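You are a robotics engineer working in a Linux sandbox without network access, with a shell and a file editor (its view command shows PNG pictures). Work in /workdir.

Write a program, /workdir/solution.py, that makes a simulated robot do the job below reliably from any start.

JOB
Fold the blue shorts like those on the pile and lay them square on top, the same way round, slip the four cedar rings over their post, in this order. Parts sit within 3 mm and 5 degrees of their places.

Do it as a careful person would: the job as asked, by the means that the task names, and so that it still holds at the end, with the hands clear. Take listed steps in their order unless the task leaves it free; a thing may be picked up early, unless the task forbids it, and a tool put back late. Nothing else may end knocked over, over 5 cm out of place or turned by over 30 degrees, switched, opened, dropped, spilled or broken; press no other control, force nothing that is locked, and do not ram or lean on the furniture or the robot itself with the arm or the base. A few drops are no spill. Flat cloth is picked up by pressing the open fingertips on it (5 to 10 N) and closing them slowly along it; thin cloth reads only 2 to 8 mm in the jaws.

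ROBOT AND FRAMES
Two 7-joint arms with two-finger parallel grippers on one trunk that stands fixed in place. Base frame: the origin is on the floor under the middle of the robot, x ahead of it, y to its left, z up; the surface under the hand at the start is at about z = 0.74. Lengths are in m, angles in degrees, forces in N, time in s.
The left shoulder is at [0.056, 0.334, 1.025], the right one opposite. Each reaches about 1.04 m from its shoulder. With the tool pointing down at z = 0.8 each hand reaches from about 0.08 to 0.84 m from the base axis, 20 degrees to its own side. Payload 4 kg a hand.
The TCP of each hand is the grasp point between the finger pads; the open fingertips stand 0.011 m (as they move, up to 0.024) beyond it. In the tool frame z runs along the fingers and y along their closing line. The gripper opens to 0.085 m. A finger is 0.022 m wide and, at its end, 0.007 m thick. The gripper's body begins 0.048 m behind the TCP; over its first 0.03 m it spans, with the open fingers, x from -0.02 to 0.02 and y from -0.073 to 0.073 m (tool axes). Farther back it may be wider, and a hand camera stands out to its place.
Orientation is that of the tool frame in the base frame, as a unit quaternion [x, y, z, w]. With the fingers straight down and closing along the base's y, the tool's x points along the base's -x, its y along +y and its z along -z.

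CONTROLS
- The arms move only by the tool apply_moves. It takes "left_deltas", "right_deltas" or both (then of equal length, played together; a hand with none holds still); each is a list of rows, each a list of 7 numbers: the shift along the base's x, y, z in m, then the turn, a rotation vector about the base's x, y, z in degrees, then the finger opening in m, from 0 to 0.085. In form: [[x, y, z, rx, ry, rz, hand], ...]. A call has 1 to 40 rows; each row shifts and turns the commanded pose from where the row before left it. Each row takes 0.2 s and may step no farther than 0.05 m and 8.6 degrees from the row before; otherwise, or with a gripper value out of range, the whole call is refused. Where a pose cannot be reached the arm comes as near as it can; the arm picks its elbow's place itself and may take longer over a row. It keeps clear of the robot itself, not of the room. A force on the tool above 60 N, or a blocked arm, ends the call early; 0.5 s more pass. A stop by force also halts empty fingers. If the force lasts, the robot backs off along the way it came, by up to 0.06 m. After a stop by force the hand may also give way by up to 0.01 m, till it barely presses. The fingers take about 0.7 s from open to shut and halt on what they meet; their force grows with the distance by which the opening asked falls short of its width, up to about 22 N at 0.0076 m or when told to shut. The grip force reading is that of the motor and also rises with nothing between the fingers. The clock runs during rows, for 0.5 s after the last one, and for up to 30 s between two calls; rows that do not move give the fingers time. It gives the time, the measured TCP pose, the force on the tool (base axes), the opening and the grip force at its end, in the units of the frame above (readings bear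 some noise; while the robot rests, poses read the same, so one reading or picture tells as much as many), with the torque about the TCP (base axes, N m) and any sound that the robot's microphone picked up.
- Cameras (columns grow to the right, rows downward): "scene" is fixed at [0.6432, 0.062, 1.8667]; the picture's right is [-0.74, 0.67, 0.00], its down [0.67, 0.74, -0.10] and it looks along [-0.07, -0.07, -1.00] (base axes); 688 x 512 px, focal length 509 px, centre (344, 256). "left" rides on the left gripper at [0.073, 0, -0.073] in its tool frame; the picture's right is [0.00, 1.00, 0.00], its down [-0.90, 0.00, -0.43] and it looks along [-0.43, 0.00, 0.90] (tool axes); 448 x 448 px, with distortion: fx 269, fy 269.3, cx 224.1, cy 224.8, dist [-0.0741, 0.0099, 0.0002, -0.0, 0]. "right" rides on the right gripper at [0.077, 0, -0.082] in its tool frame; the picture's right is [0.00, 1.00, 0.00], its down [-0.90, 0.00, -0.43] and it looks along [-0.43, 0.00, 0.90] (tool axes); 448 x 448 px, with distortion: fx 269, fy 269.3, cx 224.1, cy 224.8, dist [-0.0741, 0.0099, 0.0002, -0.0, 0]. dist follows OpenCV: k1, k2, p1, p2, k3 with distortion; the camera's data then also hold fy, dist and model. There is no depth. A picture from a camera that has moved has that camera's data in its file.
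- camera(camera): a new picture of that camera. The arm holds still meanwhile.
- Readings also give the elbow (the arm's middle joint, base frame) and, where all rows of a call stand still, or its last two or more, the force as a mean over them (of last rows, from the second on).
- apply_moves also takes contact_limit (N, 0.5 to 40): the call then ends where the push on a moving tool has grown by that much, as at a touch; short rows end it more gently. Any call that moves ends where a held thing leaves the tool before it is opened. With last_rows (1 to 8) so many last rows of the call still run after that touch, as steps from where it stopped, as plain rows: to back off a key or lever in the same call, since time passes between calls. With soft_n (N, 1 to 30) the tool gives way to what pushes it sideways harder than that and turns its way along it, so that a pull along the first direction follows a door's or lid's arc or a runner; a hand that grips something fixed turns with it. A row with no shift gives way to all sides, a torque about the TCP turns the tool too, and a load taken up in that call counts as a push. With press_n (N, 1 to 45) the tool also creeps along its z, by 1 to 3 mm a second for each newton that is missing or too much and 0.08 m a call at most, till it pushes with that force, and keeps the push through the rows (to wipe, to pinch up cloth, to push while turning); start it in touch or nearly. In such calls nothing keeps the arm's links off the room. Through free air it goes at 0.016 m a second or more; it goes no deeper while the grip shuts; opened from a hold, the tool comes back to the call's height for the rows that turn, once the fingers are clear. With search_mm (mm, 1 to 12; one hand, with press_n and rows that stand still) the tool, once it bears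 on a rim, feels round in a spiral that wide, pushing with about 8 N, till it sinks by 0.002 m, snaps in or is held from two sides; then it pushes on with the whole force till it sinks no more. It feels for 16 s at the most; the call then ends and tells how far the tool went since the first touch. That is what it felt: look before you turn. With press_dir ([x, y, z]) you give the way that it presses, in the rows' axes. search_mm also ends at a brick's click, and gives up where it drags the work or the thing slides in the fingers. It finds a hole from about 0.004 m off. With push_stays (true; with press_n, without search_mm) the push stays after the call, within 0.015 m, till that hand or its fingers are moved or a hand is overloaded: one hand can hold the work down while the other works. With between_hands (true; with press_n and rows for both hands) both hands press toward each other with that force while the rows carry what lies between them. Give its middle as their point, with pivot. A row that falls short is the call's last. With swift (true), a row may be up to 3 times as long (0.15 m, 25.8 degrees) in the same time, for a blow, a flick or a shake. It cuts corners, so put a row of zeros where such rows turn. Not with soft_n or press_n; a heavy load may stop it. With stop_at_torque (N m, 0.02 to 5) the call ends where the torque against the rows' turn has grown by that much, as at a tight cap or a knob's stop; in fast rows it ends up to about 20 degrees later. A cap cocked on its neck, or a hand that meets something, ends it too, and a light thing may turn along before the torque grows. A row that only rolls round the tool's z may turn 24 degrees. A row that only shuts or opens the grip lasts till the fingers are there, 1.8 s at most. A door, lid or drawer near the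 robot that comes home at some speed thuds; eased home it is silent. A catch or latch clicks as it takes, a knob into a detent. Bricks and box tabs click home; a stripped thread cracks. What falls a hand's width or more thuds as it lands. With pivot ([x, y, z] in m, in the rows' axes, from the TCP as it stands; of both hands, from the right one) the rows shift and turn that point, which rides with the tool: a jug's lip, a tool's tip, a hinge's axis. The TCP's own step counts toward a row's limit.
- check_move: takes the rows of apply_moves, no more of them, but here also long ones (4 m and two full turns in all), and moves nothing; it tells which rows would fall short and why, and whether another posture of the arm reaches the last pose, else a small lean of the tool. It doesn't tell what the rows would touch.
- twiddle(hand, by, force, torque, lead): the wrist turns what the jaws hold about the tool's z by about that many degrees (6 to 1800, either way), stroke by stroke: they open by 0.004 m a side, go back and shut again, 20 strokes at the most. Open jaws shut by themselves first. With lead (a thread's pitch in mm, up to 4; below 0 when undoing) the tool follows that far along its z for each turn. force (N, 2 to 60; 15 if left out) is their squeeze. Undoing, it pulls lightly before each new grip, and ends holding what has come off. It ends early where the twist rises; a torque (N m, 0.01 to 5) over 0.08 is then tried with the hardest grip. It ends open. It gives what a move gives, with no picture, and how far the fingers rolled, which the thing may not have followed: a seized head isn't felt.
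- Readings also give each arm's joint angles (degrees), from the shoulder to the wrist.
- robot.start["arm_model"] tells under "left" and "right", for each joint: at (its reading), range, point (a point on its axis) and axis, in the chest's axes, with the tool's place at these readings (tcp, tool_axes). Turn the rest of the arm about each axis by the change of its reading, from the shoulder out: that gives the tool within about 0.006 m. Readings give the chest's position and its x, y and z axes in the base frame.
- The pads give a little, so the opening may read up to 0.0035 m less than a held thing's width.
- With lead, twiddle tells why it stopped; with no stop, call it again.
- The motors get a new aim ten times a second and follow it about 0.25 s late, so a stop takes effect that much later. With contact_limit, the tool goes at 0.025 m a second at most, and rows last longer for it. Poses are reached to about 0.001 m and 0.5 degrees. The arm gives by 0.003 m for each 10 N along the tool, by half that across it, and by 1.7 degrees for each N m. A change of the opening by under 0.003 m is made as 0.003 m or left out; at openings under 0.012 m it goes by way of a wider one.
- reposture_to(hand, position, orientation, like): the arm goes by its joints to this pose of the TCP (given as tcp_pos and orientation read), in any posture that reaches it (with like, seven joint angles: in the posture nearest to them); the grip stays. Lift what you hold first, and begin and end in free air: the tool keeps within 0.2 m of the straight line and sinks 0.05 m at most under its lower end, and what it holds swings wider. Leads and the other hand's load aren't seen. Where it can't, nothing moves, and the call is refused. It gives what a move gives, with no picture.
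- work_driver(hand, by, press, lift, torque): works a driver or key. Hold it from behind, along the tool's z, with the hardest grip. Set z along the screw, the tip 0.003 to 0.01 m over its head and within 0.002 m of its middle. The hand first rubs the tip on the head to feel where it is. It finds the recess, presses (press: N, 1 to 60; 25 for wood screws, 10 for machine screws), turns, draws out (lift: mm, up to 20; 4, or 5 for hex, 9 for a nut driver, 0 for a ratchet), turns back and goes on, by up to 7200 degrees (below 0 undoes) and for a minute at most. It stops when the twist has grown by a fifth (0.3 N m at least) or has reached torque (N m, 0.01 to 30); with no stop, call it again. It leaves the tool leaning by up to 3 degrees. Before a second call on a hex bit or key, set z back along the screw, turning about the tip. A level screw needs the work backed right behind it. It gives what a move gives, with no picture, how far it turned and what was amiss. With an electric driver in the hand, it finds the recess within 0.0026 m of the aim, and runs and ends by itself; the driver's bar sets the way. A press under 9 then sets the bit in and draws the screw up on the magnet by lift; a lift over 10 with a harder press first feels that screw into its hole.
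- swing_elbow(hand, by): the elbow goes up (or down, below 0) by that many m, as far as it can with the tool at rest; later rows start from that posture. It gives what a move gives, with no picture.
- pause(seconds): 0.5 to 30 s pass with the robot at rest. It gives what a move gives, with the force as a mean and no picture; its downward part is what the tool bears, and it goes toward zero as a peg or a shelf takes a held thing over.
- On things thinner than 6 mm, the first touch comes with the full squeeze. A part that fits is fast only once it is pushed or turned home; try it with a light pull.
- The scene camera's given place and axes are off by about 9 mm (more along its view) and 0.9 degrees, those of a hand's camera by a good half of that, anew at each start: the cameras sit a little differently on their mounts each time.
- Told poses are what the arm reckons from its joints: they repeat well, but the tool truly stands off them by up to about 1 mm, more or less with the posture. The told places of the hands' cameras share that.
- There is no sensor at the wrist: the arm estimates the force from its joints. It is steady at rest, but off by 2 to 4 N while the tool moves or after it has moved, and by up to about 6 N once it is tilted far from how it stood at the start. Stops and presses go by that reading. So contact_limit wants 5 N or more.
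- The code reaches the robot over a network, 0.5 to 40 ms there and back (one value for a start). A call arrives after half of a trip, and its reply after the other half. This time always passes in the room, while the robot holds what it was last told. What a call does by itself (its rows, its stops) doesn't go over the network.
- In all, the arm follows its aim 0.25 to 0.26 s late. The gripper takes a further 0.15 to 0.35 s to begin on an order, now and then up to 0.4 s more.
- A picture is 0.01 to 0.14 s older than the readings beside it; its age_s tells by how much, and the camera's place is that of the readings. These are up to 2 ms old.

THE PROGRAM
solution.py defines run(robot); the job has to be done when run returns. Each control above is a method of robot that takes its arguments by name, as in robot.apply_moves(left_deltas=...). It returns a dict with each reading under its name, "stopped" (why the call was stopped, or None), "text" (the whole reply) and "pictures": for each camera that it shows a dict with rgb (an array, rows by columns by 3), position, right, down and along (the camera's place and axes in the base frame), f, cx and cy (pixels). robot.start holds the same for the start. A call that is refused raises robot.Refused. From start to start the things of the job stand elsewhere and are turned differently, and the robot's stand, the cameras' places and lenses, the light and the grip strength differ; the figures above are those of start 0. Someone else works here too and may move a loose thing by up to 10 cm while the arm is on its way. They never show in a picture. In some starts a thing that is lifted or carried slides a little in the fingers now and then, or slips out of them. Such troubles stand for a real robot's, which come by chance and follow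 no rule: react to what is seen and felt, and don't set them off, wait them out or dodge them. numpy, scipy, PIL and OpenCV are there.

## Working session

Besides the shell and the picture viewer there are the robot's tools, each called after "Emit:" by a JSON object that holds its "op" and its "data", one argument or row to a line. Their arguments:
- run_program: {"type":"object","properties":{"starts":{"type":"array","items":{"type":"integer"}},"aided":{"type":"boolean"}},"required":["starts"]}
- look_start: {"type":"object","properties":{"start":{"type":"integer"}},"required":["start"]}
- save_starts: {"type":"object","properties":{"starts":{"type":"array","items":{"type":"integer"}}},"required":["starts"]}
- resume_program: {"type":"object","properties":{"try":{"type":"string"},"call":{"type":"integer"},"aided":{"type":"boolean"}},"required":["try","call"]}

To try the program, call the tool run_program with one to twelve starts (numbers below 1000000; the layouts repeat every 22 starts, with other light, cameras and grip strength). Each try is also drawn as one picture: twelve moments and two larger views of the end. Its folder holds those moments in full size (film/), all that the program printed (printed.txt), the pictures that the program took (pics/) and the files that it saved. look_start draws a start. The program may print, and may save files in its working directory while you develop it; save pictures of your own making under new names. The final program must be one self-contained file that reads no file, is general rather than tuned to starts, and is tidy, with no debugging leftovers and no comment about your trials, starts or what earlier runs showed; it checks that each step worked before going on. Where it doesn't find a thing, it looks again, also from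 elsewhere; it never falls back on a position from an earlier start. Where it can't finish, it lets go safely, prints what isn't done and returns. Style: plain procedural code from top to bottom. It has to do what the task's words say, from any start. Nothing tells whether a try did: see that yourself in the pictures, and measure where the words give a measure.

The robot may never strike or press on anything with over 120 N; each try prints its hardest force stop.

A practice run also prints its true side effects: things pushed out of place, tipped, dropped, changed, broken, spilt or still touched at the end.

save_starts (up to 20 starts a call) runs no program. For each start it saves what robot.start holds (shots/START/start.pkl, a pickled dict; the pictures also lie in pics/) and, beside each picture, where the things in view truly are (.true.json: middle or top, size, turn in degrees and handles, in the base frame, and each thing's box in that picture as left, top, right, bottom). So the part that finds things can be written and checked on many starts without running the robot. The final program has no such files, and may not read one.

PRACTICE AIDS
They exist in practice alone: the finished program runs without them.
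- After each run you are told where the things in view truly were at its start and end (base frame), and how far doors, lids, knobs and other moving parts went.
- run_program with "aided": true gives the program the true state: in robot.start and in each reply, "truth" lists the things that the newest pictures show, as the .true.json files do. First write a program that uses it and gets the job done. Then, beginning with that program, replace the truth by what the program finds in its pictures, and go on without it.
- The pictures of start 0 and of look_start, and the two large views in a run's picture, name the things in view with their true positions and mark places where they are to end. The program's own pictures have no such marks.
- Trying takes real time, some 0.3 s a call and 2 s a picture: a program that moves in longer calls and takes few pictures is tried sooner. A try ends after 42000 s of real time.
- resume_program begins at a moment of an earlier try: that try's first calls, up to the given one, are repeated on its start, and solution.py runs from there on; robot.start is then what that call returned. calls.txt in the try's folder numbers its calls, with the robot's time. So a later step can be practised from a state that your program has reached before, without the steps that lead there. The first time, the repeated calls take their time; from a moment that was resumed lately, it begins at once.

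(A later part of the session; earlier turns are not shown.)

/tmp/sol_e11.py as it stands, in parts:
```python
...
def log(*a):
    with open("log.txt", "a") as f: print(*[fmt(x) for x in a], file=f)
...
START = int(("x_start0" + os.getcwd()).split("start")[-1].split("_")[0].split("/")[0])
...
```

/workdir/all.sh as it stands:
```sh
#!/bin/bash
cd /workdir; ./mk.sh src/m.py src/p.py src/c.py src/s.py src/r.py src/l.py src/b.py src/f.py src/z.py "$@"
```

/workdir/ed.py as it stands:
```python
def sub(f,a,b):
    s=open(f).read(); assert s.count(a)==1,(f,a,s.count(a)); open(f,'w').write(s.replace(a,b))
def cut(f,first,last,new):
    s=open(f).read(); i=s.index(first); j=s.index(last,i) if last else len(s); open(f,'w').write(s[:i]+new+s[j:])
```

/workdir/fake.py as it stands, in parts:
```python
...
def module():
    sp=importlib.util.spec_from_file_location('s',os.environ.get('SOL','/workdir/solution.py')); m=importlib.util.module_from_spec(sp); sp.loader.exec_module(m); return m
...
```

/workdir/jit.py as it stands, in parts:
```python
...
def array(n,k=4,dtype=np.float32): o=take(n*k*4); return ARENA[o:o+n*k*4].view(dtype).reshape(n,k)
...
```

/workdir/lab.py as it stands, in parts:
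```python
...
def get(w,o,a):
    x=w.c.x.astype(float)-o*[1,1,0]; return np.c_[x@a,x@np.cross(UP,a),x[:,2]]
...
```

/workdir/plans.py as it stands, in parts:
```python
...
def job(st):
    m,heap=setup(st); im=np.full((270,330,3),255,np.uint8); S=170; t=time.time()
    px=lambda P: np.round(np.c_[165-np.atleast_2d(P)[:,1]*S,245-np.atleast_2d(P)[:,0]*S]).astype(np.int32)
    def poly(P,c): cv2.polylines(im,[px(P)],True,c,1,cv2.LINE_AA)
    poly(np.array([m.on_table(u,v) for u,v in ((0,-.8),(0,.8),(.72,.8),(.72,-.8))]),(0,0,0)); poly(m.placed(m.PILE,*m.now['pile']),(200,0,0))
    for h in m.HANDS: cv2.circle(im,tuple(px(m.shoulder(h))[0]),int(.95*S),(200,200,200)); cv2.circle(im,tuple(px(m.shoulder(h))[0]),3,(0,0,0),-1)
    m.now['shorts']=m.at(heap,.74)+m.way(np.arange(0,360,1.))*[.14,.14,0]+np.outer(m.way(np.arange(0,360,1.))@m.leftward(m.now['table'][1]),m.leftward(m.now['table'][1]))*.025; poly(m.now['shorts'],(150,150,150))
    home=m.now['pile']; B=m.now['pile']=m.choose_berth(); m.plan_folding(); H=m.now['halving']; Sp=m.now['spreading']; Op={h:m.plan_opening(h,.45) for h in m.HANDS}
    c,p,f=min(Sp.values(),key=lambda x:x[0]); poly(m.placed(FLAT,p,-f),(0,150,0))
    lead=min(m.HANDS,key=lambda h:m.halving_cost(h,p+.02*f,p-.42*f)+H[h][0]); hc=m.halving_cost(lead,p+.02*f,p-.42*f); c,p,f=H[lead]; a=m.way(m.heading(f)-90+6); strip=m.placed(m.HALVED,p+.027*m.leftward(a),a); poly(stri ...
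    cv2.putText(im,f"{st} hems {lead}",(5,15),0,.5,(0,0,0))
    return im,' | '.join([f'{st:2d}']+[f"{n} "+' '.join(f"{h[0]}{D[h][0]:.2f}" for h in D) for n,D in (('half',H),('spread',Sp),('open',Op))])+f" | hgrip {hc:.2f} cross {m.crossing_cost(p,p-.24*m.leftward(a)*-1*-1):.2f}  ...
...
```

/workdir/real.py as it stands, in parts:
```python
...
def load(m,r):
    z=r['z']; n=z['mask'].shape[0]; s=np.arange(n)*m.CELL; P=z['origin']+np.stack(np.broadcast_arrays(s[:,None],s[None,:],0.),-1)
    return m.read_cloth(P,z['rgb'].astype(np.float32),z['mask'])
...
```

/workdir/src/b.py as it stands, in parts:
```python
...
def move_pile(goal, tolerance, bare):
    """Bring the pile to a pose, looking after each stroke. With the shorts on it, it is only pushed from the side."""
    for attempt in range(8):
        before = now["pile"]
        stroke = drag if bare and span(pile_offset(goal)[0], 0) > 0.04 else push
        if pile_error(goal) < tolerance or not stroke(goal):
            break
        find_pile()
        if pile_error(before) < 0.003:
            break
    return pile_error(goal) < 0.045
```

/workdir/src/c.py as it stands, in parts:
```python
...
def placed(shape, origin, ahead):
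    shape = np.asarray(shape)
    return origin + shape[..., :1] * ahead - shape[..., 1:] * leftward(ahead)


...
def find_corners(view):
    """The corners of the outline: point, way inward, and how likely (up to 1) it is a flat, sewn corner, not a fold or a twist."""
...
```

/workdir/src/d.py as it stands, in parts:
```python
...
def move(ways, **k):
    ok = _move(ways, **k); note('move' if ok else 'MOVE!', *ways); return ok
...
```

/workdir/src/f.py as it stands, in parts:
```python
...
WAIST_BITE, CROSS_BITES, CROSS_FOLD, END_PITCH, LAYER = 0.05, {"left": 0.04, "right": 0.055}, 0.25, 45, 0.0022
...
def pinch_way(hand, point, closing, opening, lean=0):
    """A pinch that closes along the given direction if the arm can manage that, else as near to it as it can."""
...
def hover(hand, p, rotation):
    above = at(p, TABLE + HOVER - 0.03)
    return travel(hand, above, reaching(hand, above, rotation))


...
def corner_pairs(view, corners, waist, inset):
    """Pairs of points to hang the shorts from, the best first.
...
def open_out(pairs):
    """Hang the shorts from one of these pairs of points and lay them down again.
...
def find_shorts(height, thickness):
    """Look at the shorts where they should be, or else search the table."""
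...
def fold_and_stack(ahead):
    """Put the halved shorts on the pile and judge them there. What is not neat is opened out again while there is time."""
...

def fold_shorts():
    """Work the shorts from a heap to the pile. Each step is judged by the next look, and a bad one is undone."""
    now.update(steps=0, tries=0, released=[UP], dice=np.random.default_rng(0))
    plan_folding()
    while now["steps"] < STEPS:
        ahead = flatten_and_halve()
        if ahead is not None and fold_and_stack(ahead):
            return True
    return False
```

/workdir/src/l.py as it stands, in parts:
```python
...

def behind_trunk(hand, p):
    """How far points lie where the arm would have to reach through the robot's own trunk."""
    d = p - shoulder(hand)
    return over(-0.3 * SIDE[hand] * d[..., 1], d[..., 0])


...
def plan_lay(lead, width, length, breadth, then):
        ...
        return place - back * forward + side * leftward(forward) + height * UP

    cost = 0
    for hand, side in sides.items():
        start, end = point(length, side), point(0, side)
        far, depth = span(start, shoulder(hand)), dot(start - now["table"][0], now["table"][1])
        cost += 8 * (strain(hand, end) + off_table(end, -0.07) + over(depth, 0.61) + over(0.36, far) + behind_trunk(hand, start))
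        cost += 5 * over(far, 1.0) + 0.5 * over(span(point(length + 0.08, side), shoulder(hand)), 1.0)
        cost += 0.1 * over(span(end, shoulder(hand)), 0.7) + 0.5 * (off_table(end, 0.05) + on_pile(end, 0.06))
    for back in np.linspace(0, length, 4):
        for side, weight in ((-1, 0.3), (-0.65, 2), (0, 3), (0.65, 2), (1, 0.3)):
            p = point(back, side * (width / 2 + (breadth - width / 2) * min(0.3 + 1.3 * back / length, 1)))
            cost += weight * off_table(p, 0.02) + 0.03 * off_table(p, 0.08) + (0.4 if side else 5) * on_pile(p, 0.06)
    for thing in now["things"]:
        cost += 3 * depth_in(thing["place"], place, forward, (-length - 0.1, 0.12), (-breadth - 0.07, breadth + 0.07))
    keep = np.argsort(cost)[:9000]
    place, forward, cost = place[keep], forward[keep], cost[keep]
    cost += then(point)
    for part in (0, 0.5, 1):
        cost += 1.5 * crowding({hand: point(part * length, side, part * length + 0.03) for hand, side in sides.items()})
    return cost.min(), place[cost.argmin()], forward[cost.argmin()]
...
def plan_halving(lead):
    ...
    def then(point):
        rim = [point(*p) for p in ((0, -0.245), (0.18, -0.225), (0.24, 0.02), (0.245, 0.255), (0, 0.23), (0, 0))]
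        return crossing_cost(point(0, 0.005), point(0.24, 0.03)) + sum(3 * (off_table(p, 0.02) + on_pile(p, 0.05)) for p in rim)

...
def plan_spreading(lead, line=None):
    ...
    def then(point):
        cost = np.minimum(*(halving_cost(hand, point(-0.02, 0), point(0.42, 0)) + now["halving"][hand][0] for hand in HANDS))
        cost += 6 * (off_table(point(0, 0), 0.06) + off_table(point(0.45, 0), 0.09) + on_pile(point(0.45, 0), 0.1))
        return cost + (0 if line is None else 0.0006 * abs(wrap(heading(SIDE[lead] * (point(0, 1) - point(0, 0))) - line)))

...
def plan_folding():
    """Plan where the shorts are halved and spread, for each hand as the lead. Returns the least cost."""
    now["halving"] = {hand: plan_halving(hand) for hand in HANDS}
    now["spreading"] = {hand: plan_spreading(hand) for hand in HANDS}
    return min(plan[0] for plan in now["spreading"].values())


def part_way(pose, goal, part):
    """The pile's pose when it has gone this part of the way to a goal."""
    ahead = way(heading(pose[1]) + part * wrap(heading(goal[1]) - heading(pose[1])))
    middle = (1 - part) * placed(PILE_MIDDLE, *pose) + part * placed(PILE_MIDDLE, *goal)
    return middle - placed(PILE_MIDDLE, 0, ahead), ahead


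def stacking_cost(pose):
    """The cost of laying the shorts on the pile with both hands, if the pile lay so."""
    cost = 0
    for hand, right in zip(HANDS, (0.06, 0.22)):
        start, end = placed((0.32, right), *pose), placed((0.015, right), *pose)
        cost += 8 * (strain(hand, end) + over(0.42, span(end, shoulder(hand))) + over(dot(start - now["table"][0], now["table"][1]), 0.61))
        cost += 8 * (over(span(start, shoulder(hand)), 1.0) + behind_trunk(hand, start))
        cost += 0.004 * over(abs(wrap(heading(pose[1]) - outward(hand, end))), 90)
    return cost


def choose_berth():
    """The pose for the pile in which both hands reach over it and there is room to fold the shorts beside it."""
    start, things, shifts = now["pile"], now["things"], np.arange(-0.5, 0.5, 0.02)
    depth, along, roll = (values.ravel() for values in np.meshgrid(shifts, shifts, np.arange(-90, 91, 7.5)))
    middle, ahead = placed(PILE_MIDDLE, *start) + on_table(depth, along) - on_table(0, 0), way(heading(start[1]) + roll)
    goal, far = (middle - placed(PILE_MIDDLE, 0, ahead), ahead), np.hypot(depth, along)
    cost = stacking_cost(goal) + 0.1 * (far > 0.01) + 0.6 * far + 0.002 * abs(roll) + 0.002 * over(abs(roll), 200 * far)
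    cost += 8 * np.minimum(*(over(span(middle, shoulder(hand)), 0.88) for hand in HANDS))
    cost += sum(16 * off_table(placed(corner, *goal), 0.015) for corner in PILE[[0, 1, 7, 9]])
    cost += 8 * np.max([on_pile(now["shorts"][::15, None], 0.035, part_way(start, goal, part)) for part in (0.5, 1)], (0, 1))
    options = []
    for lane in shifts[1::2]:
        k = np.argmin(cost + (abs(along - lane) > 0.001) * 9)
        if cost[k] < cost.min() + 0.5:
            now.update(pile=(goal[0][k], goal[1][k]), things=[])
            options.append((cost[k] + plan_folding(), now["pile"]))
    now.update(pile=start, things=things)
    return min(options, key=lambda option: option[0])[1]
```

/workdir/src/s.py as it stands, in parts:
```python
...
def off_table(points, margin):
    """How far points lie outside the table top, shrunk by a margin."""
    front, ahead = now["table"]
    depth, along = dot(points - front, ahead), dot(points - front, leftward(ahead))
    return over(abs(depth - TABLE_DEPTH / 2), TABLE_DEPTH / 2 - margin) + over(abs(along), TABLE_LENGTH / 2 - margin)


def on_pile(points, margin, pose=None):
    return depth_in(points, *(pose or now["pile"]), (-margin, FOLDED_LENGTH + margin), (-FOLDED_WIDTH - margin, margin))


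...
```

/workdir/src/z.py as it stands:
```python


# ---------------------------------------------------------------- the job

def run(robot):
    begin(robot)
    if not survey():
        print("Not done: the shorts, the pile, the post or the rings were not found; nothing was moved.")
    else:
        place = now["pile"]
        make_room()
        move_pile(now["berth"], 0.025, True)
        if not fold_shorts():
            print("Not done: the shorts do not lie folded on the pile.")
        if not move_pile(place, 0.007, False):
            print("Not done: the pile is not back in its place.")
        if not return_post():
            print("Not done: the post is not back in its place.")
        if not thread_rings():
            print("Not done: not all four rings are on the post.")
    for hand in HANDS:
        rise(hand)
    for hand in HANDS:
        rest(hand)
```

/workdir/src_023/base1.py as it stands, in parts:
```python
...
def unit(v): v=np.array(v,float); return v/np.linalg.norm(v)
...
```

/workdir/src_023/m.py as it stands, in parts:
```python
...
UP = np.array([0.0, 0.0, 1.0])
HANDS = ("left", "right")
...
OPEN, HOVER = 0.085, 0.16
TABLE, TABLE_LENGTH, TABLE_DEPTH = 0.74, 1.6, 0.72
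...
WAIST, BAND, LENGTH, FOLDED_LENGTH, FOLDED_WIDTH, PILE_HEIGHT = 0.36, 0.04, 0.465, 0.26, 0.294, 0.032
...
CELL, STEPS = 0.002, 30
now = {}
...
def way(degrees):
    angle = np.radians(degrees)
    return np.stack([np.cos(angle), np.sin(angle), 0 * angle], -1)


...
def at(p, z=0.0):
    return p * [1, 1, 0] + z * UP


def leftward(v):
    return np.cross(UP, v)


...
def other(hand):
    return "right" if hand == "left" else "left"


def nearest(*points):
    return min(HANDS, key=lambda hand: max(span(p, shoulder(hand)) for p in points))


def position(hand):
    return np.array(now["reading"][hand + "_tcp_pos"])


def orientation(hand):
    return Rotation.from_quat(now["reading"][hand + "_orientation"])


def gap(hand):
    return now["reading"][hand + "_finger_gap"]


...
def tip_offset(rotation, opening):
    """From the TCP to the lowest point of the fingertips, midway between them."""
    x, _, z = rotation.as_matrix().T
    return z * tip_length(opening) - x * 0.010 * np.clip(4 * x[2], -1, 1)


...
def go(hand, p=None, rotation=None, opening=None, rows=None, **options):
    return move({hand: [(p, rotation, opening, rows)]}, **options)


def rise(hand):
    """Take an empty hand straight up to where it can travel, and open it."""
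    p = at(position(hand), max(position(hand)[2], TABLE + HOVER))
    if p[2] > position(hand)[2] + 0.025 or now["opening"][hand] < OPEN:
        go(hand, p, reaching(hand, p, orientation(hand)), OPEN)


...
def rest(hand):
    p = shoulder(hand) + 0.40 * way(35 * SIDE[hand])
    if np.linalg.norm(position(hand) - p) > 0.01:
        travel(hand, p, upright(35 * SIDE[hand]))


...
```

View /workdir/v/a.png

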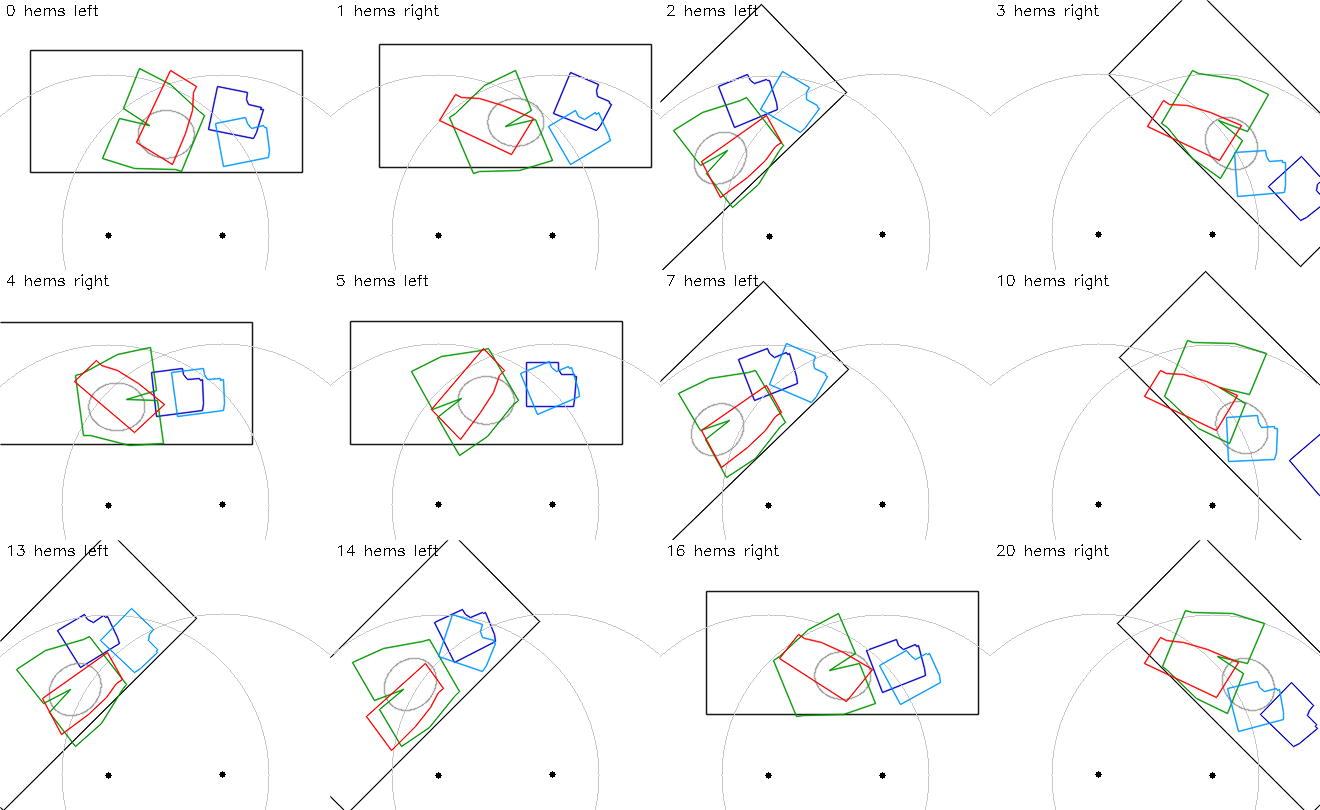

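```bash
cd /workdir && cat src/r.py; grep -h -E 'BERTH|^PILE |> drag|> push|< move_pile|^VIEW' runs/023_start20/log.txt | cut -c1-150 | head -30
```

```text
# ---------------------------------------------------------------- moving rings and post

def stretch(hand, a, b):
    """How hard it is for a hand to carry a thing between two places without tipping it; over 0.1 it may not manage."""
    a, b = span(a, shoulder(hand)), span(b, shoulder(hand))
    far = np.maximum(a, b)
    return 0.2 * over(far, 0.6) + 3 * (over(far, 0.92) + over(abs(a - b), 0.27) + over(0.35, np.minimum(a, b)))


def free_spot(thing, allowed):
    """The hand and the allowed spot that suit best for putting a thing aside."""
    spots = on_table(np.arange(0.07, 0.56, 0.02)[:, None], np.arange(-0.66, 0.67, 0.02)).reshape(-1, 3)
    free = allowed(spots) & (on_pile(spots, 0.07) == 0)
    for neighbour in now["things"]:
        if neighbour is not thing:
            free &= span(spots, neighbour["place"]) > (0.085 if neighbour["kind"] == thing["kind"] else 0.12)
    cost = 10 * ~free + 0.1 * span(spots, thing["place"]) + off_table(spots, 0.12)
    cost += 0.7 * np.minimum(*(stretch(hand, spots, now["home"]) for hand in HANDS))
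    costs = np.array([cost + stretch(hand, spots, thing["place"]) for hand in HANDS])
    hand, k = np.unravel_index(costs.argmin(), costs.shape)
    return HANDS[hand], at(spots[k], thing["place"][2])


def leaning_out(hand, p, lean):
    return turn(way(outward(hand, p) - 90), lean) * upright(outward(hand, p))


def peek(place, rotation):
    """Where the tool, so turned, shows its camera a place just beyond the fingers."""
    sight, camera = rotation.apply([[-0.1, 0, 1], [0.075, 0, -0.078]])
    return place - camera + sight * (TABLE + HOVER + camera[2] - place[2]) / sight[2]


def spot(picture, thing):
    """Where a picture shows a thing now, or None."""
    others = [t["place"] for t in every(thing["kind"]) if t is not thing]
    found = [p for p in wooden_things(picture, thing["place"], 0.25)[thing["kind"]] if all(span(p, o) > 0.025 for o in others)]
    return min(found, key=lambda p: span(p, thing["place"]), default=None)


def pick_up(hand, thing, goal):
    """Grip a ring or the post's pin, leaning enough to reach the goal as well."""
    ring = thing["kind"] == "ring"
    rest(other(hand))
    for twist in (0, 0, 0, 45, -45, 80):
        place = thing["place"]
        lean = max(lean_of(level(hand, at(p, TABLE + z), way(outward(hand, p) + 90))) for p in (place, goal) for z in (0.02, 0.12))
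        rotation = level(hand, at(place, TABLE + 0.02), way(outward(hand, place) + 90 + ring * twist), lean)
        looking = reaching(hand, peek(place, rotation), rotation)
        travel(hand, peek(place, looking), looking)
        found = spot(photo(hand), thing)
        close = found is not None and span(found, place) < 0.025
        found = spot(glance(hand, place, 0.45), thing) if found is None else found
        if found is None:
            return False
        thing["place"] = found
        if not close:
            continue
        width = 2 * RING_RADIUS if ring else 0.011
        grip = found - rotation.apply(UP) * (tip_length(width) - 0.010)
        grip[2] = TABLE + (0.002 if ring else 0.052) - tip_offset(rotation, width)[2]
        go(hand, at(grip, grip[2] + 0.07), rotation, 0.065)
        if (not ring or go(hand, grip + 0.02 * UP)) and go(hand, grip, contact_limit=10):
            go(hand, opening=max(width - 0.012, 0))
            if abs(gap(hand) - width) < 0.006:
                return True
            go(hand, opening=0.065)
        rise(hand)
    return False


def swing_to(hand, goal, rotation, height):
    """Carry a thing round the shoulder at a height of the TCP, turning only about the vertical."""
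    start, first = position(hand), orientation(hand)
    swing = wrap(outward(hand, goal) - outward(hand, start))
    roll = wrap(yaw_of(rotation) - yaw_of(first))
    points = []
    for part in np.linspace(0, 1, 2 + int(abs(swing) / 15)):
        radius = (1 - part) * span(start, shoulder(hand)) + part * span(goal, shoulder(hand))
        p = at(shoulder(hand) + radius * way(outward(hand, start) + part * swing), height)
        points.append((p, turn(UP, part * roll) * first))
    return move({hand: points + [(goal, rotation)]}) and gap(hand) > now["opening"][hand] + 0.005


def put_down(hand, thing, hold, goal):
    """Set a thing on the table; hold leads from the thing to the TCP. It is carried low unless something tall lies on the way."""
    roll = turn(UP, wrap(outward(hand, goal) - yaw_of(orientation(hand))))
    end = goal + roll.apply(hold)
    line = np.linspace(position(hand), end, 30)
    clear = 0.11 if thing["kind"] == "ring" else 0.055
    tall = np.vstack([now["shorts"], placed(evenly(PILE, 0.02), *now["pile"])] + [t["place"] for t in every("post") if t is not thing])
    lift = 0.11 if span(line[:, None], tall).min() < clear else 0.03
    done = swing_to(hand, end + 0.012 * UP, roll * orientation(hand), max(end[2] + lift, position(hand)[2]))
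    if done:
        go(hand, end - 0.001 * UP, contact_limit=7)
        thing["place"] = goal
    go(hand, opening=0.065)
    rise(hand)
    return done


def shift(hand, thing, goal):
    """Move a thing across the table. If it is missed or lost, find everything again."""
    if pick_up(hand, thing, goal):
        if thing["kind"] == "post" and not now["parked"]:
            now.update(home=thing["place"], parked=True)
        if put_down(hand, thing, position(hand) - thing["place"], goal):
            return True
    find_things([])
    return False


def in_the_way(points):
    """Whether points lie where the shorts will be spread, folded and carried."""
    front, ahead = now["table"]
    side = leftward(ahead) * np.sign((now["shorts"].mean(0) - now["pile"][0]) @ leftward(ahead))
    edge, along = dot(placed(PILE, *now["pile"]) - front, side).max(), dot(points - front, side)
    swept = sum(on_pile(points, 0.1, part_way(now["pile"], now["berth"], part)) for part in (0, 0.5, 1))
    return (along > edge - 0.18) & (along < min(edge + 0.82, TABLE_LENGTH / 2 - 0.25)) | (swept > 0)


def make_room():
    """Put the post and the rings aside."""
    now.update(home=every("post")[0]["place"], parked=False, berth=choose_berth())
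    for attempt in range(12):
        crowd = [thing for thing in now["things"] if in_the_way(thing["place"])]
        if not crowd:
            return True
        hand, goal = free_spot(crowd[0], lambda spots: ~in_the_way(spots))
        shift(hand, crowd[0], goal)
    return False


def return_post():
    """Put the post back where it stood."""
    for attempt in range(5):
        if not every("post"):
            return False
        post = every("post")[0]
        hand = min(HANDS, key=lambda hand: stretch(hand, post["place"], now["home"]))
        if not now["parked"] or span(post["place"], now["home"]) < 0.015:
            return True
        if shift(hand, post, now["home"]):
            found = spot(glance(hand, now["home"], 0.3), post)
            if found is None:
                find_things([])
            else:
                post["place"] = found
    return False


def thread(hand, ring, post):
    """Slip one ring over the post."""
    if not pick_up(hand, ring, post["place"]):
        return False
    hold = position(hand) - ring["place"]
    for nudge in 0.002 * np.array([0, 1, 1, 1, 1])[:, None] * way(outward(hand, post["place"]) + np.array([0, 180, 0, 90, 270])):
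        roll = turn(UP, wrap(outward(hand, post["place"]) - yaw_of(orientation(hand))))
        rotation, hold = roll * orientation(hand), roll.apply(hold)
        if not swing_to(hand, peek(post["place"], rotation), rotation, TABLE + HOVER):
            rise(hand)
            return False
        picture = photo(hand)
        found, expected = spot(picture, post), post["place"]
        if found is None:
            break
        post["place"] = found
        if span(found, expected) > 0.02:
            continue
        centre = round_edge(picture, position(hand) - hold, RING_RADIUS, fingers=False)
        hold = hold if centre is None else position(hand) - centre
        seat = TABLE + max((now["threaded"] + 1.7) * RING_THICKNESS, 0.04)
        if go(hand, at(found, TABLE + POST_HEIGHT + 0.016) + hold + nudge, rotation):
            go(hand, at(found, seat) + hold + nudge, contact_limit=7)
        if gap(hand) < 0.035:
            rise(hand)
            return False
        if (position(hand) - hold)[2] < TABLE + POST_HEIGHT - 0.006:
            go(hand, opening=0.065)
            rise(hand)
            now["things"] = [thing for thing in now["things"] if thing is not ring]
            travel(hand, peek(found, rotation), rotation)
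            picture = photo(hand)
            after = spot(picture, post)
            done = after is not None and span(after, found) < 0.015 and spot(picture, {"kind": "ring", "place": found}) is None
            now["threaded"] += done
            return done
    put_down(hand, ring, hold, ring["place"])
    return False


def thread_rings():
    """Slip all rings over the post; one that no hand can take there directly is first brought nearer."""
    for attempt in range(16):
        if not every("ring"):
            now["things"] = list_things(scan())
            now["threaded"] = min(now["threaded"], 4 - len(every("ring")))
        if not every("ring") or not every("post"):
            break
        post = every("post")[0]
        now["home"] = post["place"]
        ring = min(every("ring"), key=lambda ring: span(ring["place"], post["place"]))
        hand = min(HANDS, key=lambda hand: stretch(hand, ring["place"], post["place"]))
        if stretch(hand, ring["place"], post["place"]) > 0.1:
            hand, goal = free_spot(ring, lambda spots: np.minimum(*(stretch(h, spots, post["place"]) for h in HANDS)) < 0.07)
            shift(hand, ring, goal)
        elif not thread(hand, ring, post):
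            now["threaded"] = 4 - len(every("ring")) if find_things([]) else now["threaded"]
    return now["threaded"] == 4
VIEW 1 pic 17 0.073 {'own_corners': [[0.67, -0.514, 0.741], [0.546, -0.64, 0.741], [0.6, -0.535, 0.761], [0.627, -0.55, 0.768]], 'neck': [0.675, -0.52
VIEW 2 pic 18 0.048 {'own_corners': [[0.67, -0.514, 0.741], [0.546, -0.64, 0.741], [0.6, -0.535, 0.761], [0.627, -0.55, 0.768]], 'neck': [0.675, -0.52
BERTH [0.225, -0.68, 0.74] -0.954 from [0.409, -0.808, 0.74] -45.954
> drag real=620 [[0.101, -0.533, 0.74], [1.0, -0.017, -0.0]]
VIEW 3 pic 24 0.073 {'own_corners': [[0.67, -0.514, 0.741], [0.546, -0.64, 0.741], [0.6, -0.535, 0.761], [0.627, -0.55, 0.768]], 'neck': [0.675, -0.52
PILE [0.29, -0.729, 0.74] -13.853 guess [0.287, -0.723, 0.74] -15.954
> drag real=655 [[0.101, -0.533, 0.74], [1.0, -0.017, -0.0]]
VIEW 4 pic 25 0.071 {'own_corners': [[0.67, -0.514, 0.741], [0.546, -0.64, 0.741], [0.6, -0.535, 0.761], [0.627, -0.55, 0.768]], 'neck': [0.675, -0.52
PILE [0.234, -0.684, 0.74] -0.721 guess [0.225, -0.68, 0.74] -0.954
< move_pile True
VIEW 5 pic 27 0.053 {'own_corners': [[0.67, -0.514, 0.741], [0.546, -0.64, 0.741], [0.6, -0.535, 0.761], [0.627, -0.55, 0.768]], 'neck': [0.675, -0.52
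VIEW 6 pic 29 0.135 {'own_corners': [[0.495, -0.265, 0.741], [0.711, -0.682, 0.741], [0.785, -0.61, 0.741], [0.788, -0.323, 0.752]], 'neck': [0.803, -
VIEW 7 pic 32 0.211 {'own_corners': [[0.418, -0.416, 0.746], [0.831, -0.671, 0.767], [0.971, -0.246, 0.741], [0.726, -0.102, 0.741]], 'neck': [0.803, 
VIEW 8 pic 34 0.123 {'own_corners': [[0.489, -0.529, 0.741], [0.568, -0.551, 0.748], [0.805, -0.231, 0.746], [0.778, -0.188, 0.754]], 'neck': [0.779, 
VIEW 9 pic 35 0.071 {'own_corners': [[0.489, -0.529, 0.741], [0.568, -0.551, 0.748], [0.805, -0.231, 0.746], [0.778, -0.188, 0.754]], 'neck': [0.779, 
PILE [0.233, -0.684, 0.74] -0.596 guess [0.234, -0.684, 0.74] -0.721
VIEW 10 pic 46 0.102 {'own_corners': [[0.424, -0.566, 0.741], [0.246, -0.838, 0.773], [0.419, -0.769, 0.751], [0.448, -0.51, 0.767]], 'neck': [0.467, 
VIEW 11 pic 50 0.03 {'own_corners': [[0.424, -0.566, 0.741], [0.246, -0.838, 0.773], [0.419, -0.769, 0.751], [0.448, -0.51, 0.767]], 'neck': [0.467, -
VIEW 12 pic 53 0.031 {'own_corners': [[0.425, -0.567, 0.741], [0.246, -0.838, 0.773], [0.423, -0.769, 0.747], [0.449, -0.509, 0.766]], 'neck': [0.467,
VIEW 13 pic 55 0.03 {'own_corners': [[0.425, -0.568, 0.741], [0.246, -0.838, 0.773], [0.426, -0.774, 0.748], [0.452, -0.512, 0.766]], 'neck': [0.464, 
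VIEW 14 pic 57 0.13 {'own_corners': [[0.476, -0.275, 0.749], [0.899, -0.415, 0.742], [0.659, -0.72, 0.768], [0.784, -0.474, 0.798]], 'neck': [0.731, -
VIEW 15 pic 60 0.145 {'own_corners': [[0.443, -0.352, 0.747], [0.648, -0.701, 0.753], [0.944, -0.398, 0.748], [0.732, -0.187, 0.756]], 'neck': [0.836,
VIEW 16 pic 62 0.083 {'own_corners': [[0.707, -0.641, 0.741], [1.081, -0.528, 0.747], [0.888, -0.251, 0.745], [1.03, -0.502, 0.766]], 'neck': [1.005, 
> push real=5738 [[0.425, -0.616, 0.74], [0.695, -0.719, 0.0]]
VIEW 17 pic 64 0.067 {'own_corners': [[0.707, -0.641, 0.741], [1.081, -0.528, 0.747], [0.888, -0.251, 0.745], [1.03, -0.502, 0.766]], 'neck': [1.005, 
PILE [0.351, -0.745, 0.74] -28.784 guess [0.351, -0.745, 0.74] -28.784
> push real=5805 [[0.425, -0.616, 0.74], [0.695, -0.719, 0.0]]
VIEW 18 pic 66 0.067 {'own_corners': [[0.707, -0.641, 0.741], [1.081, -0.528, 0.747], [0.888, -0.251, 0.745], [1.03, -0.502, 0.766]], 'neck': [1.005, 
PILE [0.414, -0.803, 0.74] -45.732 guess [0.414, -0.803, 0.74] -45.732
< move_pile True
```

```bash
cd /workdir && ls runs/023_start6 | grep -v -E '^(s0|v[0-9])' ; ls runs/023_start6/film | head -20; cat runs/023_start6/printed.txt | head -20; python3 - <<'E'
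import pickle,glob,numpy as np
from fake import module
m=module()
for st in (6,8,9,15):
    for f in sorted(glob.glob(f'runs/023_start{st}/s0*.pkl'))[-9:]:
        T=pickle.load(open(f,'rb'))['truth'] or []; P=[t for t in T if t['name']=='folded shorts']; S=[t for t in T if t['name']=='blue shorts']
        top=[x for x in P if x['centre'][2]>.757]
        if top and S:
            a=m.way(top[0]['yaw']+90); o=np.array(top[0]['centre'])-m.placed((.130,.1517),0,a); loc=lambda p:(int(1000*(p-o)@a),int(-1000*(p-o)@m.leftward(a)))
            print(st,f[-12:],np.round(top[0]['centre'][:2],3),top[0]['yaw'],[loc(np.array(p)) for p in S[0]['corners']],S[0]['top_z'],len(P))
print(P,S)
E
```

```text
calls.txt
film
film.png
log.txt
pics
printed.txt
solution.py
world.pkl
00_0s.png
01_30s.png
02_62s.png
03_93s.png
04_145s.png
05_184s.png
06_234s.png
07_298s.png
08_372s.png
09_470s.png
10_543s.png
11_634s.png
Not done: the post is not back in its place.
Not done: not all four rings are on the post.
6 rt6/s059.pkl [ 0.742 -0.384] -62.0 [(-15, 16), (-8, 273), (188, 299), (254, 38)] 0.821 2
6 s060_end.pkl [ 0.742 -0.384] -62.0 [(-15, 16), (-8, 273), (188, 299), (254, 38)] 0.821 2
6 s061_end.pkl [ 0.742 -0.384] -62.0 [(-15, 16), (-8, 273), (188, 299), (254, 38)] 0.821 2
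6 rt6/s062.pkl [ 0.809 -0.33 ] -68.0 [(-14, 16), (-7, 273), (188, 299), (255, 39)] 0.82 2
6 rt6/s063.pkl [ 0.809 -0.33 ] -68.0 [(-14, 16), (-7, 273), (188, 299), (255, 39)] 0.82 2
6 rt6/s064.pkl [ 0.808 -0.35 ] -75.0 [(-15, 16), (-8, 275), (188, 298), (254, 39)] 0.82 2
6 rt6/s065.pkl [ 0.808 -0.35 ] -75.0 [(-15, 16), (-8, 275), (188, 298), (254, 39)] 0.82 2
6 rt6/s066.pkl [ 0.817 -0.346] -74.0 [(-13, 14), (-8, 273), (187, 299), (255, 40)] 0.82 2
6 rt6/s067.pkl [ 0.817 -0.346] -74.0 [(-13, 14), (-8, 273), (187, 299), (255, 40)] 0.82 2
8 58_carry.pkl [ 0.657 -0.494] -71.0 [(-31, 26), (0, 264), (189, 276), (247, 11)] 0.824 2
8 rt8/s059.pkl [ 0.657 -0.494] -71.0 [(-34, 28), (20, 292), (192, 276), (247, 10)] 0.82 2
8 rt8/s060.pkl [ 0.657 -0.494] -71.0 [(-34, 28), (20, 292), (192, 276), (247, 10)] 0.82 2
8 s061_end.pkl [ 0.657 -0.494] -71.0 [(-34, 28), (20, 292), (192, 276), (247, 10)] 0.82 2
8 s062_end.pkl [ 0.657 -0.494] -71.0 [(-34, 28), (20, 292), (192, 276), (247, 10)] 0.82 2
8 rt8/s063.pkl [ 0.732 -0.451] -82.0 [(-34, 30), (22, 294), (194, 275), (246, 9)] 0.82 2
8 rt8/s064.pkl [ 0.732 -0.451] -82.0 [(-34, 30), (22, 294), (194, 275), (246, 9)] 0.82 2
8 rt8/s065.pkl [ 0.732 -0.451] -82.0 [(-21, 24), (21, 293), (194, 275), (246, 9)] 0.82 2
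8 rt8/s066.pkl [ 0.732 -0.451] -82.0 [(-21, 24), (21, 293), (194, 275), (246, 9)] 0.82 2
9 rt9/s058.pkl [ 0.615 -0.461] -79.0 [(-22, 39), (-5, 303), (258, 238), (285, 28)] 0.823 1
9 rt9/s059.pkl [ 0.615 -0.461] -79.0 [(202, -442), (148, -116), (318, -132), (351, -505)] 0.808 2
9 rt9/s060.pkl [ 0.615 -0.461] -79.0 [(391, -469), (315, -123), (551, -31), (595, -538)] 0.805 2
9 rt9/s062.pkl [ 0.756 -0.484] -101.0 [(-3, -518), (56, -169), (309, -171), (160, -657)] 0.805 2
9 rt9/s063.pkl [ 0.756 -0.484] -101.0 [(-3, -518), (56, -169), (309, -171), (160, -657)] 0.805 2
9 rt9/s064.pkl [ 0.814 -0.497] -106.0 [(-120, -500), (-30, -158), (221, -182), (30, -653)] 0.805 2
9 rt9/s065.pkl [ 0.814 -0.497] -106.0 [(-120, -500), (-30, -158), (221, -182), (30, -653)] 0.805 2
15 t15/s055.pkl [ 0.68  -0.462] -68.0 [(295, -592), (171, -290), (323, -268), (417, -534)] 0.803 2
15 t15/s056.pkl [ 0.68  -0.462] -68.0 [(295, -592), (171, -290), (323, -268), (417, -534)] 0.803 2
15 t15/s057.pkl [ 0.68  -0.462] -68.0 [(232, -210), (359, -26), (592, -209), (485, -419)] 0.803 2
15 t15/s059.pkl [ 0.68  -0.462] -68.0 [(213, -133), (385, 3), (638, -234), (533, -383)] 0.799 2
15 t15/s061.pkl [ 0.809 -0.457] -88.0 [(-17, -144), (189, -74), (346, -385), (197, -488)] 0.799 2
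15 t15/s062.pkl [ 0.809 -0.457] -88.0 [(-17, -144), (189, -74), (346, -385), (197, -488)] 0.799 2
[{'name': 'folded shorts', 'centre': [0.809, -0.457, 0.764], 'size': [0.317, 0.278, 0.016], 'yaw': -88.0, 'tilt': 0, 'foot_top_z': [0.756, 0.772]}, {'name': 'folded shorts', 'centre': [0.795, -0.457, 0.748], 'size': [0.317, 0.278, 0.016], 'yaw': -90.0, 'tilt': 0, 'foot_top_z': [0.737, 0.758]}] [{'name': 'blue shorts', 'centre': [0.857, -0.004, 0.755], 'corners': [[0.651, -0.166, 0.754], [0.861, -0.229, 0.75], [1.007, 0.087, 0.762], [0.854, 0.185, 0.753]], 'top_z': 0.799, 'own_corners': [[0.651, -0.166, 0.754], [0.685, -0.174, 0.742], [0.914, 0.177, 0.778], [0.831, 0.149, 0.775]], 'lies_open': 0.39, 'neck': [0.924, 0.132, 0.79]}]
```

```bash
cd /workdir && export OMP_NUM_THREADS=1 && python3 - <<'E'
from ed import *
sub('src/l.py','0.5 * (off_table(end, 0.05) + on_pile(end, 0.06))','0.5 * (off_table(end, 0.05) + on_berth(end, 0.06))')
sub('src/l.py','(0.4 if side else 5) * on_pile(p, 0.06)','(0.4 if side else 5) * on_berth(p, 0.06)')
sub('src/l.py','off_table(p, 0.02) + on_pile(p, 0.05))','off_table(p, 0.02) + on_berth(p, 0.05))')
sub('src/l.py','on_pile(point(0.45, 0), 0.1)','on_berth(point(0.45, 0), 0.1)')
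sub('src/l.py','def behind_trunk','''def on_berth(points, margin):
    return on_pile(points, margin, now["berth"])


def behind_trunk''')
sub('src/l.py','''def stacking_cost(pose):''','''def barred(goal):
    """Whether the shorts lie in the pile's way to a goal."""
    return np.any([on_pile(now["shorts"][::15, None], 0.03, part_way(now["pile"], goal, part)) for part in (0.5, 1)], (0, 1))


def stacking_cost(pose):''')
sub('src/l.py','''    cost += 8 * np.max([on_pile(now["shorts"][::15, None], 0.035, part_way(start, goal, part)) for part in (0.5, 1)], (0, 1))
''','''    cost += 0.2 * barred(goal)
''')
sub('src/l.py','''            now.update(pile=(goal[0][k], goal[1][k]), things=[])
            options.append((cost[k] + plan_folding(), now["pile"]))
    now.update(pile=start, things=things)
''','''            now.update(berth=(goal[0][k], goal[1][k]), things=[])
            options.append((cost[k] + plan_folding(), now["berth"]))
    now["things"] = things
''')
sub('src/l.py','0.6 * far + 0.002 * abs(roll)','0.6 * far + 0.0025 * abs(roll)')
sub('src/b.py','for attempt in range(8):','for attempt in range(12):')
cut('src/f.py','def fold_shorts',None,'''def fold_shorts():
    """Work the shorts from a heap to the pile. Each step is judged by the next look, and a bad one is undone."""
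    now.update(steps=0, tries=0, released=[UP], dice=np.random.default_rng(0))
    plan_folding()
    for attempt in range(4):
        view = find_shorts(0.33, 0.012) if barred(now["berth"]) else None
        pairs = view and barred(now["berth"]) and corner_pairs(view, find_corners(view), None, 0.024)
        if pairs:
            open_out(pairs)
            now["tries"] += 1
    move_pile(now["berth"], 0.025, True)
    now["berth"] = now["pile"]
    plan_folding()
    while now["steps"] < STEPS:
        ahead = flatten_and_halve()
        if ahead is not None and fold_and_stack(ahead):
            return True
    return False
''')
sub('src/z.py','        move_pile(now["berth"], 0.025, True)\n','')
sub('plans.py',"B=m.now['pile']=m.choose_berth()","B=m.now['berth']=m.now['pile']=m.choose_berth()")
E
cat > src/v1.py <<'E'
CAP = 6600
VARIANTS = [(.04, .055, "brush"), (.035, .05, "sweep"), (.03, .045, "brush"), (.03, .045, "sweep")]
def variant():
    now["variant"] = now.get("variant", START // 22 - 1) + 1
    v = now["var"] = VARIANTS[now["variant"] % 4]; CROSS_BITES.update(left=v[0], right=v[1]); log("VARIANT", v)
_fh = flatten_and_halve
def flatten_and_halve(*a):
    variant(); return _fh(*a)
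_stack, _carry, _let_go = stack, carry, let_go
def stack(*a):
    now["stacking"] = True; r = _stack(*a); now["stacking"] = False; return r
def let_go(aways):
    if not (now.get("stacking") and now["var"][2] == "sweep" and any(a.any() for a in aways.values())): return _let_go(aways)
    ways = {}
    for hand in HANDS:
        p, R = position(hand), orientation(hand); out = unit(at(p - position(other(hand)))); w = CROSS_BITES[hand] + .015
        q = p + (w - gap(hand)) / 2 * out + .004 * UP; r = q - .05 * R.apply(UP) + .02 * UP; ways[hand] = [(q, R, w, 2), (r, R, w), (at(r, TABLE + HOVER), R, OPEN)]
    move(ways)
def iron(u, v, first, last):
    point = placed((u, v), *now["pile"]); hand = nearest(point)
    down, _ = pinch_way(hand, point, leftward(now["pile"][1]), first); p, R = down[-1][:2]
    rest(other(hand)); hover(hand, p, R); go(hand, p + 0.1 * UP, R, first); go(hand, p + (PILE_HEIGHT + 0.002) * UP, contact_limit=6)
    tip = position(hand) + tip_offset(R, first) + .003 * UP
    move({hand: [(tip - tip_offset(R, w), R, w) for w in np.linspace(first, last, 5)]}); rise(hand)
_ln = lies_neatly
def lies_neatly(bare):
    ok = _ln(bare); log("NEAT", ok); log("TRUTH", now.get("true")); log("PILEPOSE", *now["pile"])
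    if ok:
        for tag, presses in (("pat", [(.04, .2, .08, .08)]), ("spread", [(.04, .2, .013, .08), (.04, .07, .013, .08)])):
            for a in presses: iron(*a)
            log("VARIANT", tag); log("NEAT", _ln(bare)); log("TRUTH", now.get("true")); log("PILEPOSE", *now["pile"])
    return ok
E
./all.sh; cat dry.py | head -40; (time python3 dry.py 10 2) 2>&1 | cut -c1-400 | tail -40
```

```text
# whole program incl. survey, in the local model
import sys; sys.path.insert(0,'/workdir')
from lab import *
from fake import truth0
def job(st):
    d=f'/tmp/x_start{st}'; os.system(f'rm -rf {d}'); os.makedirs(d); os.chdir(d)
    m=module(); w=Sim(st,m,**KINDS[2]); x=pickle.load(open('/workdir/cache/heap3_3.pkl','rb')); put(w,x,m.at(np.array([t for t in truth0(st) if t['name']=='blue shorts'][0]['centre'])),w.A); m.STEPS=6
    fs=m.find_shorts; n=[0]
    def find(*a):
        n[0]+=1; o,q=w.pile; l=np.cross(UP,q); w.c.box(1,o+q*.13-l*.093+.74*UP,q,(.13,.093,.031),.004); w.c.box(2,o+q*.095-l*.145+.74*UP,q,(.095,.145,.03),.004)
        if n[0]==3: c,p,f=min(m.now['spreading'].values(),key=lambda c:c[0]); w.c.flat(p,-f); w.c.settle()
        return fs(*a)
    m.find_shorts=find; sl=m.slide
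    def slide(*a): w.wipe=True; sl(*a); w.wipe=False; w.att[a[0]].clear()
    m.slide=slide; m.run(w); print(st,w.warn)
pmap(job,[int(a) for a in sys.argv[1:]])
Not done: the shorts, the pile, the post or the rings were not found; nothing was moved.
10 {}
Not done: the shorts do not lie folded on the pile.
2 {}

real	1m4.631s
user	1m11.611s
sys	0m1.112s
```

```bash
cd /workdir && grep -v '^   move' /tmp/x_start10/log.txt | cut -c1-260 | tail -12; echo; grep -v '^   move' /tmp/x_start2/log.txt | cut -c1-200 | tail -70 | grep -v -E '^> (shift|thread)|^< (spot|shift)'
```

```text
grep: /tmp/x_start10/log.txt: No such file or directory
grep: /tmp/x_start2/log.txt: No such file or directory
```

```bash
cd /workdir && export OMP_NUM_THREADS=1 && ./all.sh src/d.py src/v1.py && (time python3 dry.py 10 2) 2>&1 | cut -c1-400 | tail; grep -v '^   move' /tmp/x_start10/log.txt | cut -c1-260 | tail -12; echo; grep -v '^   move' /tmp/x_start2/log.txt | cut -c1-170 | grep -v -E '^> (shift|thread)|^< (spot|shift|thread|list|find_table|calib)' | tail -60
```

```text
Not done: the shorts, the pile, the post or the rings were not found; nothing was moved.
10 {}
Not done: the shorts do not lie folded on the pile.
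2 {}

real	1m8.445s
user	1m15.987s
sys	0m1.107s
< find_table [[0.356, -0.356, 0.74], [0.707, -0.707, -0.0]]
< find_table [[0.363, -0.349, 0.74], [0.707, -0.707, -0.0]]
< list_things [{'kind': 'post', 'place': [0.759, -0.322, 0.747]}, {'kind': 'ring', 'place': [0.722, -0.186, 0.748]}, {'kind': 'ring', 'place': [0.088, -0.837, 0.748]}, {'kind': 'ring', 'place': [0.614, -0.178, 0.748]}]
< list_things [{'kind': 'post', 'place': [0.759, -0.322, 0.747]}, {'kind': 'ring', 'place': [0.722, -0.186, 0.748]}, {'kind': 'ring', 'place': [0.088, -0.837, 0.748]}, {'kind': 'ring', 'place': [0.614, -0.178, 0.748]}]
< list_things [{'kind': 'post', 'place': [0.762, -0.324, 0.747]}, {'kind': 'ring', 'place': [0.722, -0.186, 0.748]}, {'kind': 'ring', 'place': [0.088, -0.837, 0.748]}, {'kind': 'ring', 'place': [0.614, -0.178, 0.748]}]
< list_things [{'kind': 'post', 'place': [0.762, -0.324, 0.747]}, {'kind': 'ring', 'place': [0.722, -0.186, 0.748]}, {'kind': 'ring', 'place': [0.612, -0.177, 0.748]}, {'kind': 'ring', 'place': [0.088, -0.837, 0.748]}]
SURVEY False {'scene': [0.0, 0.0, 0.0, 0.0, 0.0, 0.0], 'right': [0.0, 0.0, 0.0, 0.0, 0.0, 0.0], 'left': [0.0, 0.0, 0.0, 0.0, 0.0, 0.0]} None

< find_waist None
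> open_out real=41 [0.352, [0.306, 0.565, 0.745], [0.639, 0.772, 0.745]]
< grip True
> tauten real=42 0.28 0.475
   MOVE! t=170.1 real=42 l:[0.637, 0.77, 1.039] lean16 F[0.0, 0.0, 0.0] g0.006 r:[0.437, 0.419, 1.036] lean36 F[0.0, 0.0, 0.0] g0.006 
< tauten 0.395
> lay real=43 right [1.243, [0.454, 0.73, 0.74], [-0.793, 0.609, 0.0]] 0.395 {'left': 0.44, 'right': 0.44}
< lay True
VIEW 6 pic 29 0.09 {'own_corners': None, 'neck': None, 'top_z': None, 'lies_open': None}
< find_waist None
> open_out real=47 [0.273, [0.587, 0.879, 0.745], [0.592, 0.455, 0.745]]
< grip True
> tauten real=48 0.28 0.475
   MOVE! t=197.9 real=49 l:[0.587, 0.878, 1.039] lean22 F[0.0, 0.0, 0.0] g0.006 r:[0.585, 0.446, 1.032] lean54 F[0.0, 0.0, 0.0] g0.006 
< tauten 0.421
> lay real=49 right [1.251, [0.468, 0.744, 0.74], [-0.793, 0.609, 0.0]] 0.421 {'left': 0.44, 'right': 0.44}
< lay True
VIEW 7 pic 32 0.211 {'own_corners': None, 'neck': None, 'top_z': None, 'lies_open': None}
< find_waist {'ends': [[[0.842, 0.445, 0.745], [0.774, 0.633, -0.0]], [[0.593, 0.249, 0.745], [-0.764, -0.646, 0.0]]], 'whole': True, 'seam': [[0.706, 0.364, 0.745], [-0.
< find_legs [[0.403, 0.662, 0.745], [0.492, 0.732, 0.745]]
> halve real=54 left <ways> [[0.4, 0.633, 0.745], [0.522, 0.726, 0.745]]
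> slide real=54 left [0.4, 0.633, 0.745] [0.433, 0.658, 0.745]
< slide None
> slide real=54 left [0.522, 0.726, 0.745] [0.489, 0.701, 0.745]
< slide None
< grip True
> tauten real=56 0.15 0.445
< tauten 0.396
> lay real=56 left [0.431, [0.621, 0.558, 0.74], [0.924, 0.383, 0.0]] 0.396 {'left': 0.25, 'right': 0.19}
< lay True
< halve [0.383, -0.924, -0.0]
VIEW 8 pic 34 0.121 {'own_corners': None, 'neck': None, 'top_z': None, 'lies_open': None}
< fit_shape [[0.611, 0.531, 0.74], [0.521, -0.854, -0.0], 0.079, 0.014]
VIEW 9 pic 35 0.069 {'own_corners': None, 'neck': None, 'top_z': None, 'lies_open': None}
< fit_shape [[0.799, 0.398, 0.74], [0.871, -0.491, -0.0], 0.005, 0.001]
PILE [0.839, 0.209, 0.74] -29.38 guess [0.839, 0.209, 0.74] -29.268
> stack real=59 <view> [0.611, 0.531, 0.74] [0.521, -0.854, -0.0]
< grip True
> lay real=60 right [0, [0.757, 0.282, 0.74], [-0.871, 0.491, 0.0]] 0.179 {'left': 0.25, 'right': 0.25} 0.778 45
< lay True
< stack True
VIEW 10 pic 36 0.085 {'own_corners': None, 'neck': None, 'top_z': None, 'lies_open': None}
NEAT False
TRUTH None
PILEPOSE [0.799, 0.398, 0.74] [0.871, -0.491, -0.0]
< fold_shorts False
> move_pile real=64 [[0.697, 0.533, 0.74], [0.926, 0.378, 0.0]] 0.007 False
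> push real=64 [[0.697, 0.533, 0.74], [0.926, 0.378, 0.0]]
< push True
VIEW 11 pic 38 0.113 {'own_corners': None, 'neck': None, 'top_z': None, 'lies_open': None}
< fit_shape [[0.735, 0.384, 0.74], [0.905, 0.426, 0.0], 0.163, 0.016]
PILE [0.877, 0.341, 0.74] -1.187 guess [0.877, 0.341, 0.74] -1.187
> push real=65 [[0.697, 0.533, 0.74], [0.926, 0.378, 0.0]]
< push True
VIEW 12 pic 40 0.133 {'own_corners': None, 'neck': None, 'top_z': None, 'lies_open': None}
< fit_shape [[0.805, 0.396, 0.74], [0.867, -0.499, -0.0], 0.27, 0.015]
PILE [0.871, 0.445, 0.74] 22.742 guess [0.871, 0.445, 0.74] 22.742
< move_pile True
> return_post real=65
< return_post True
```

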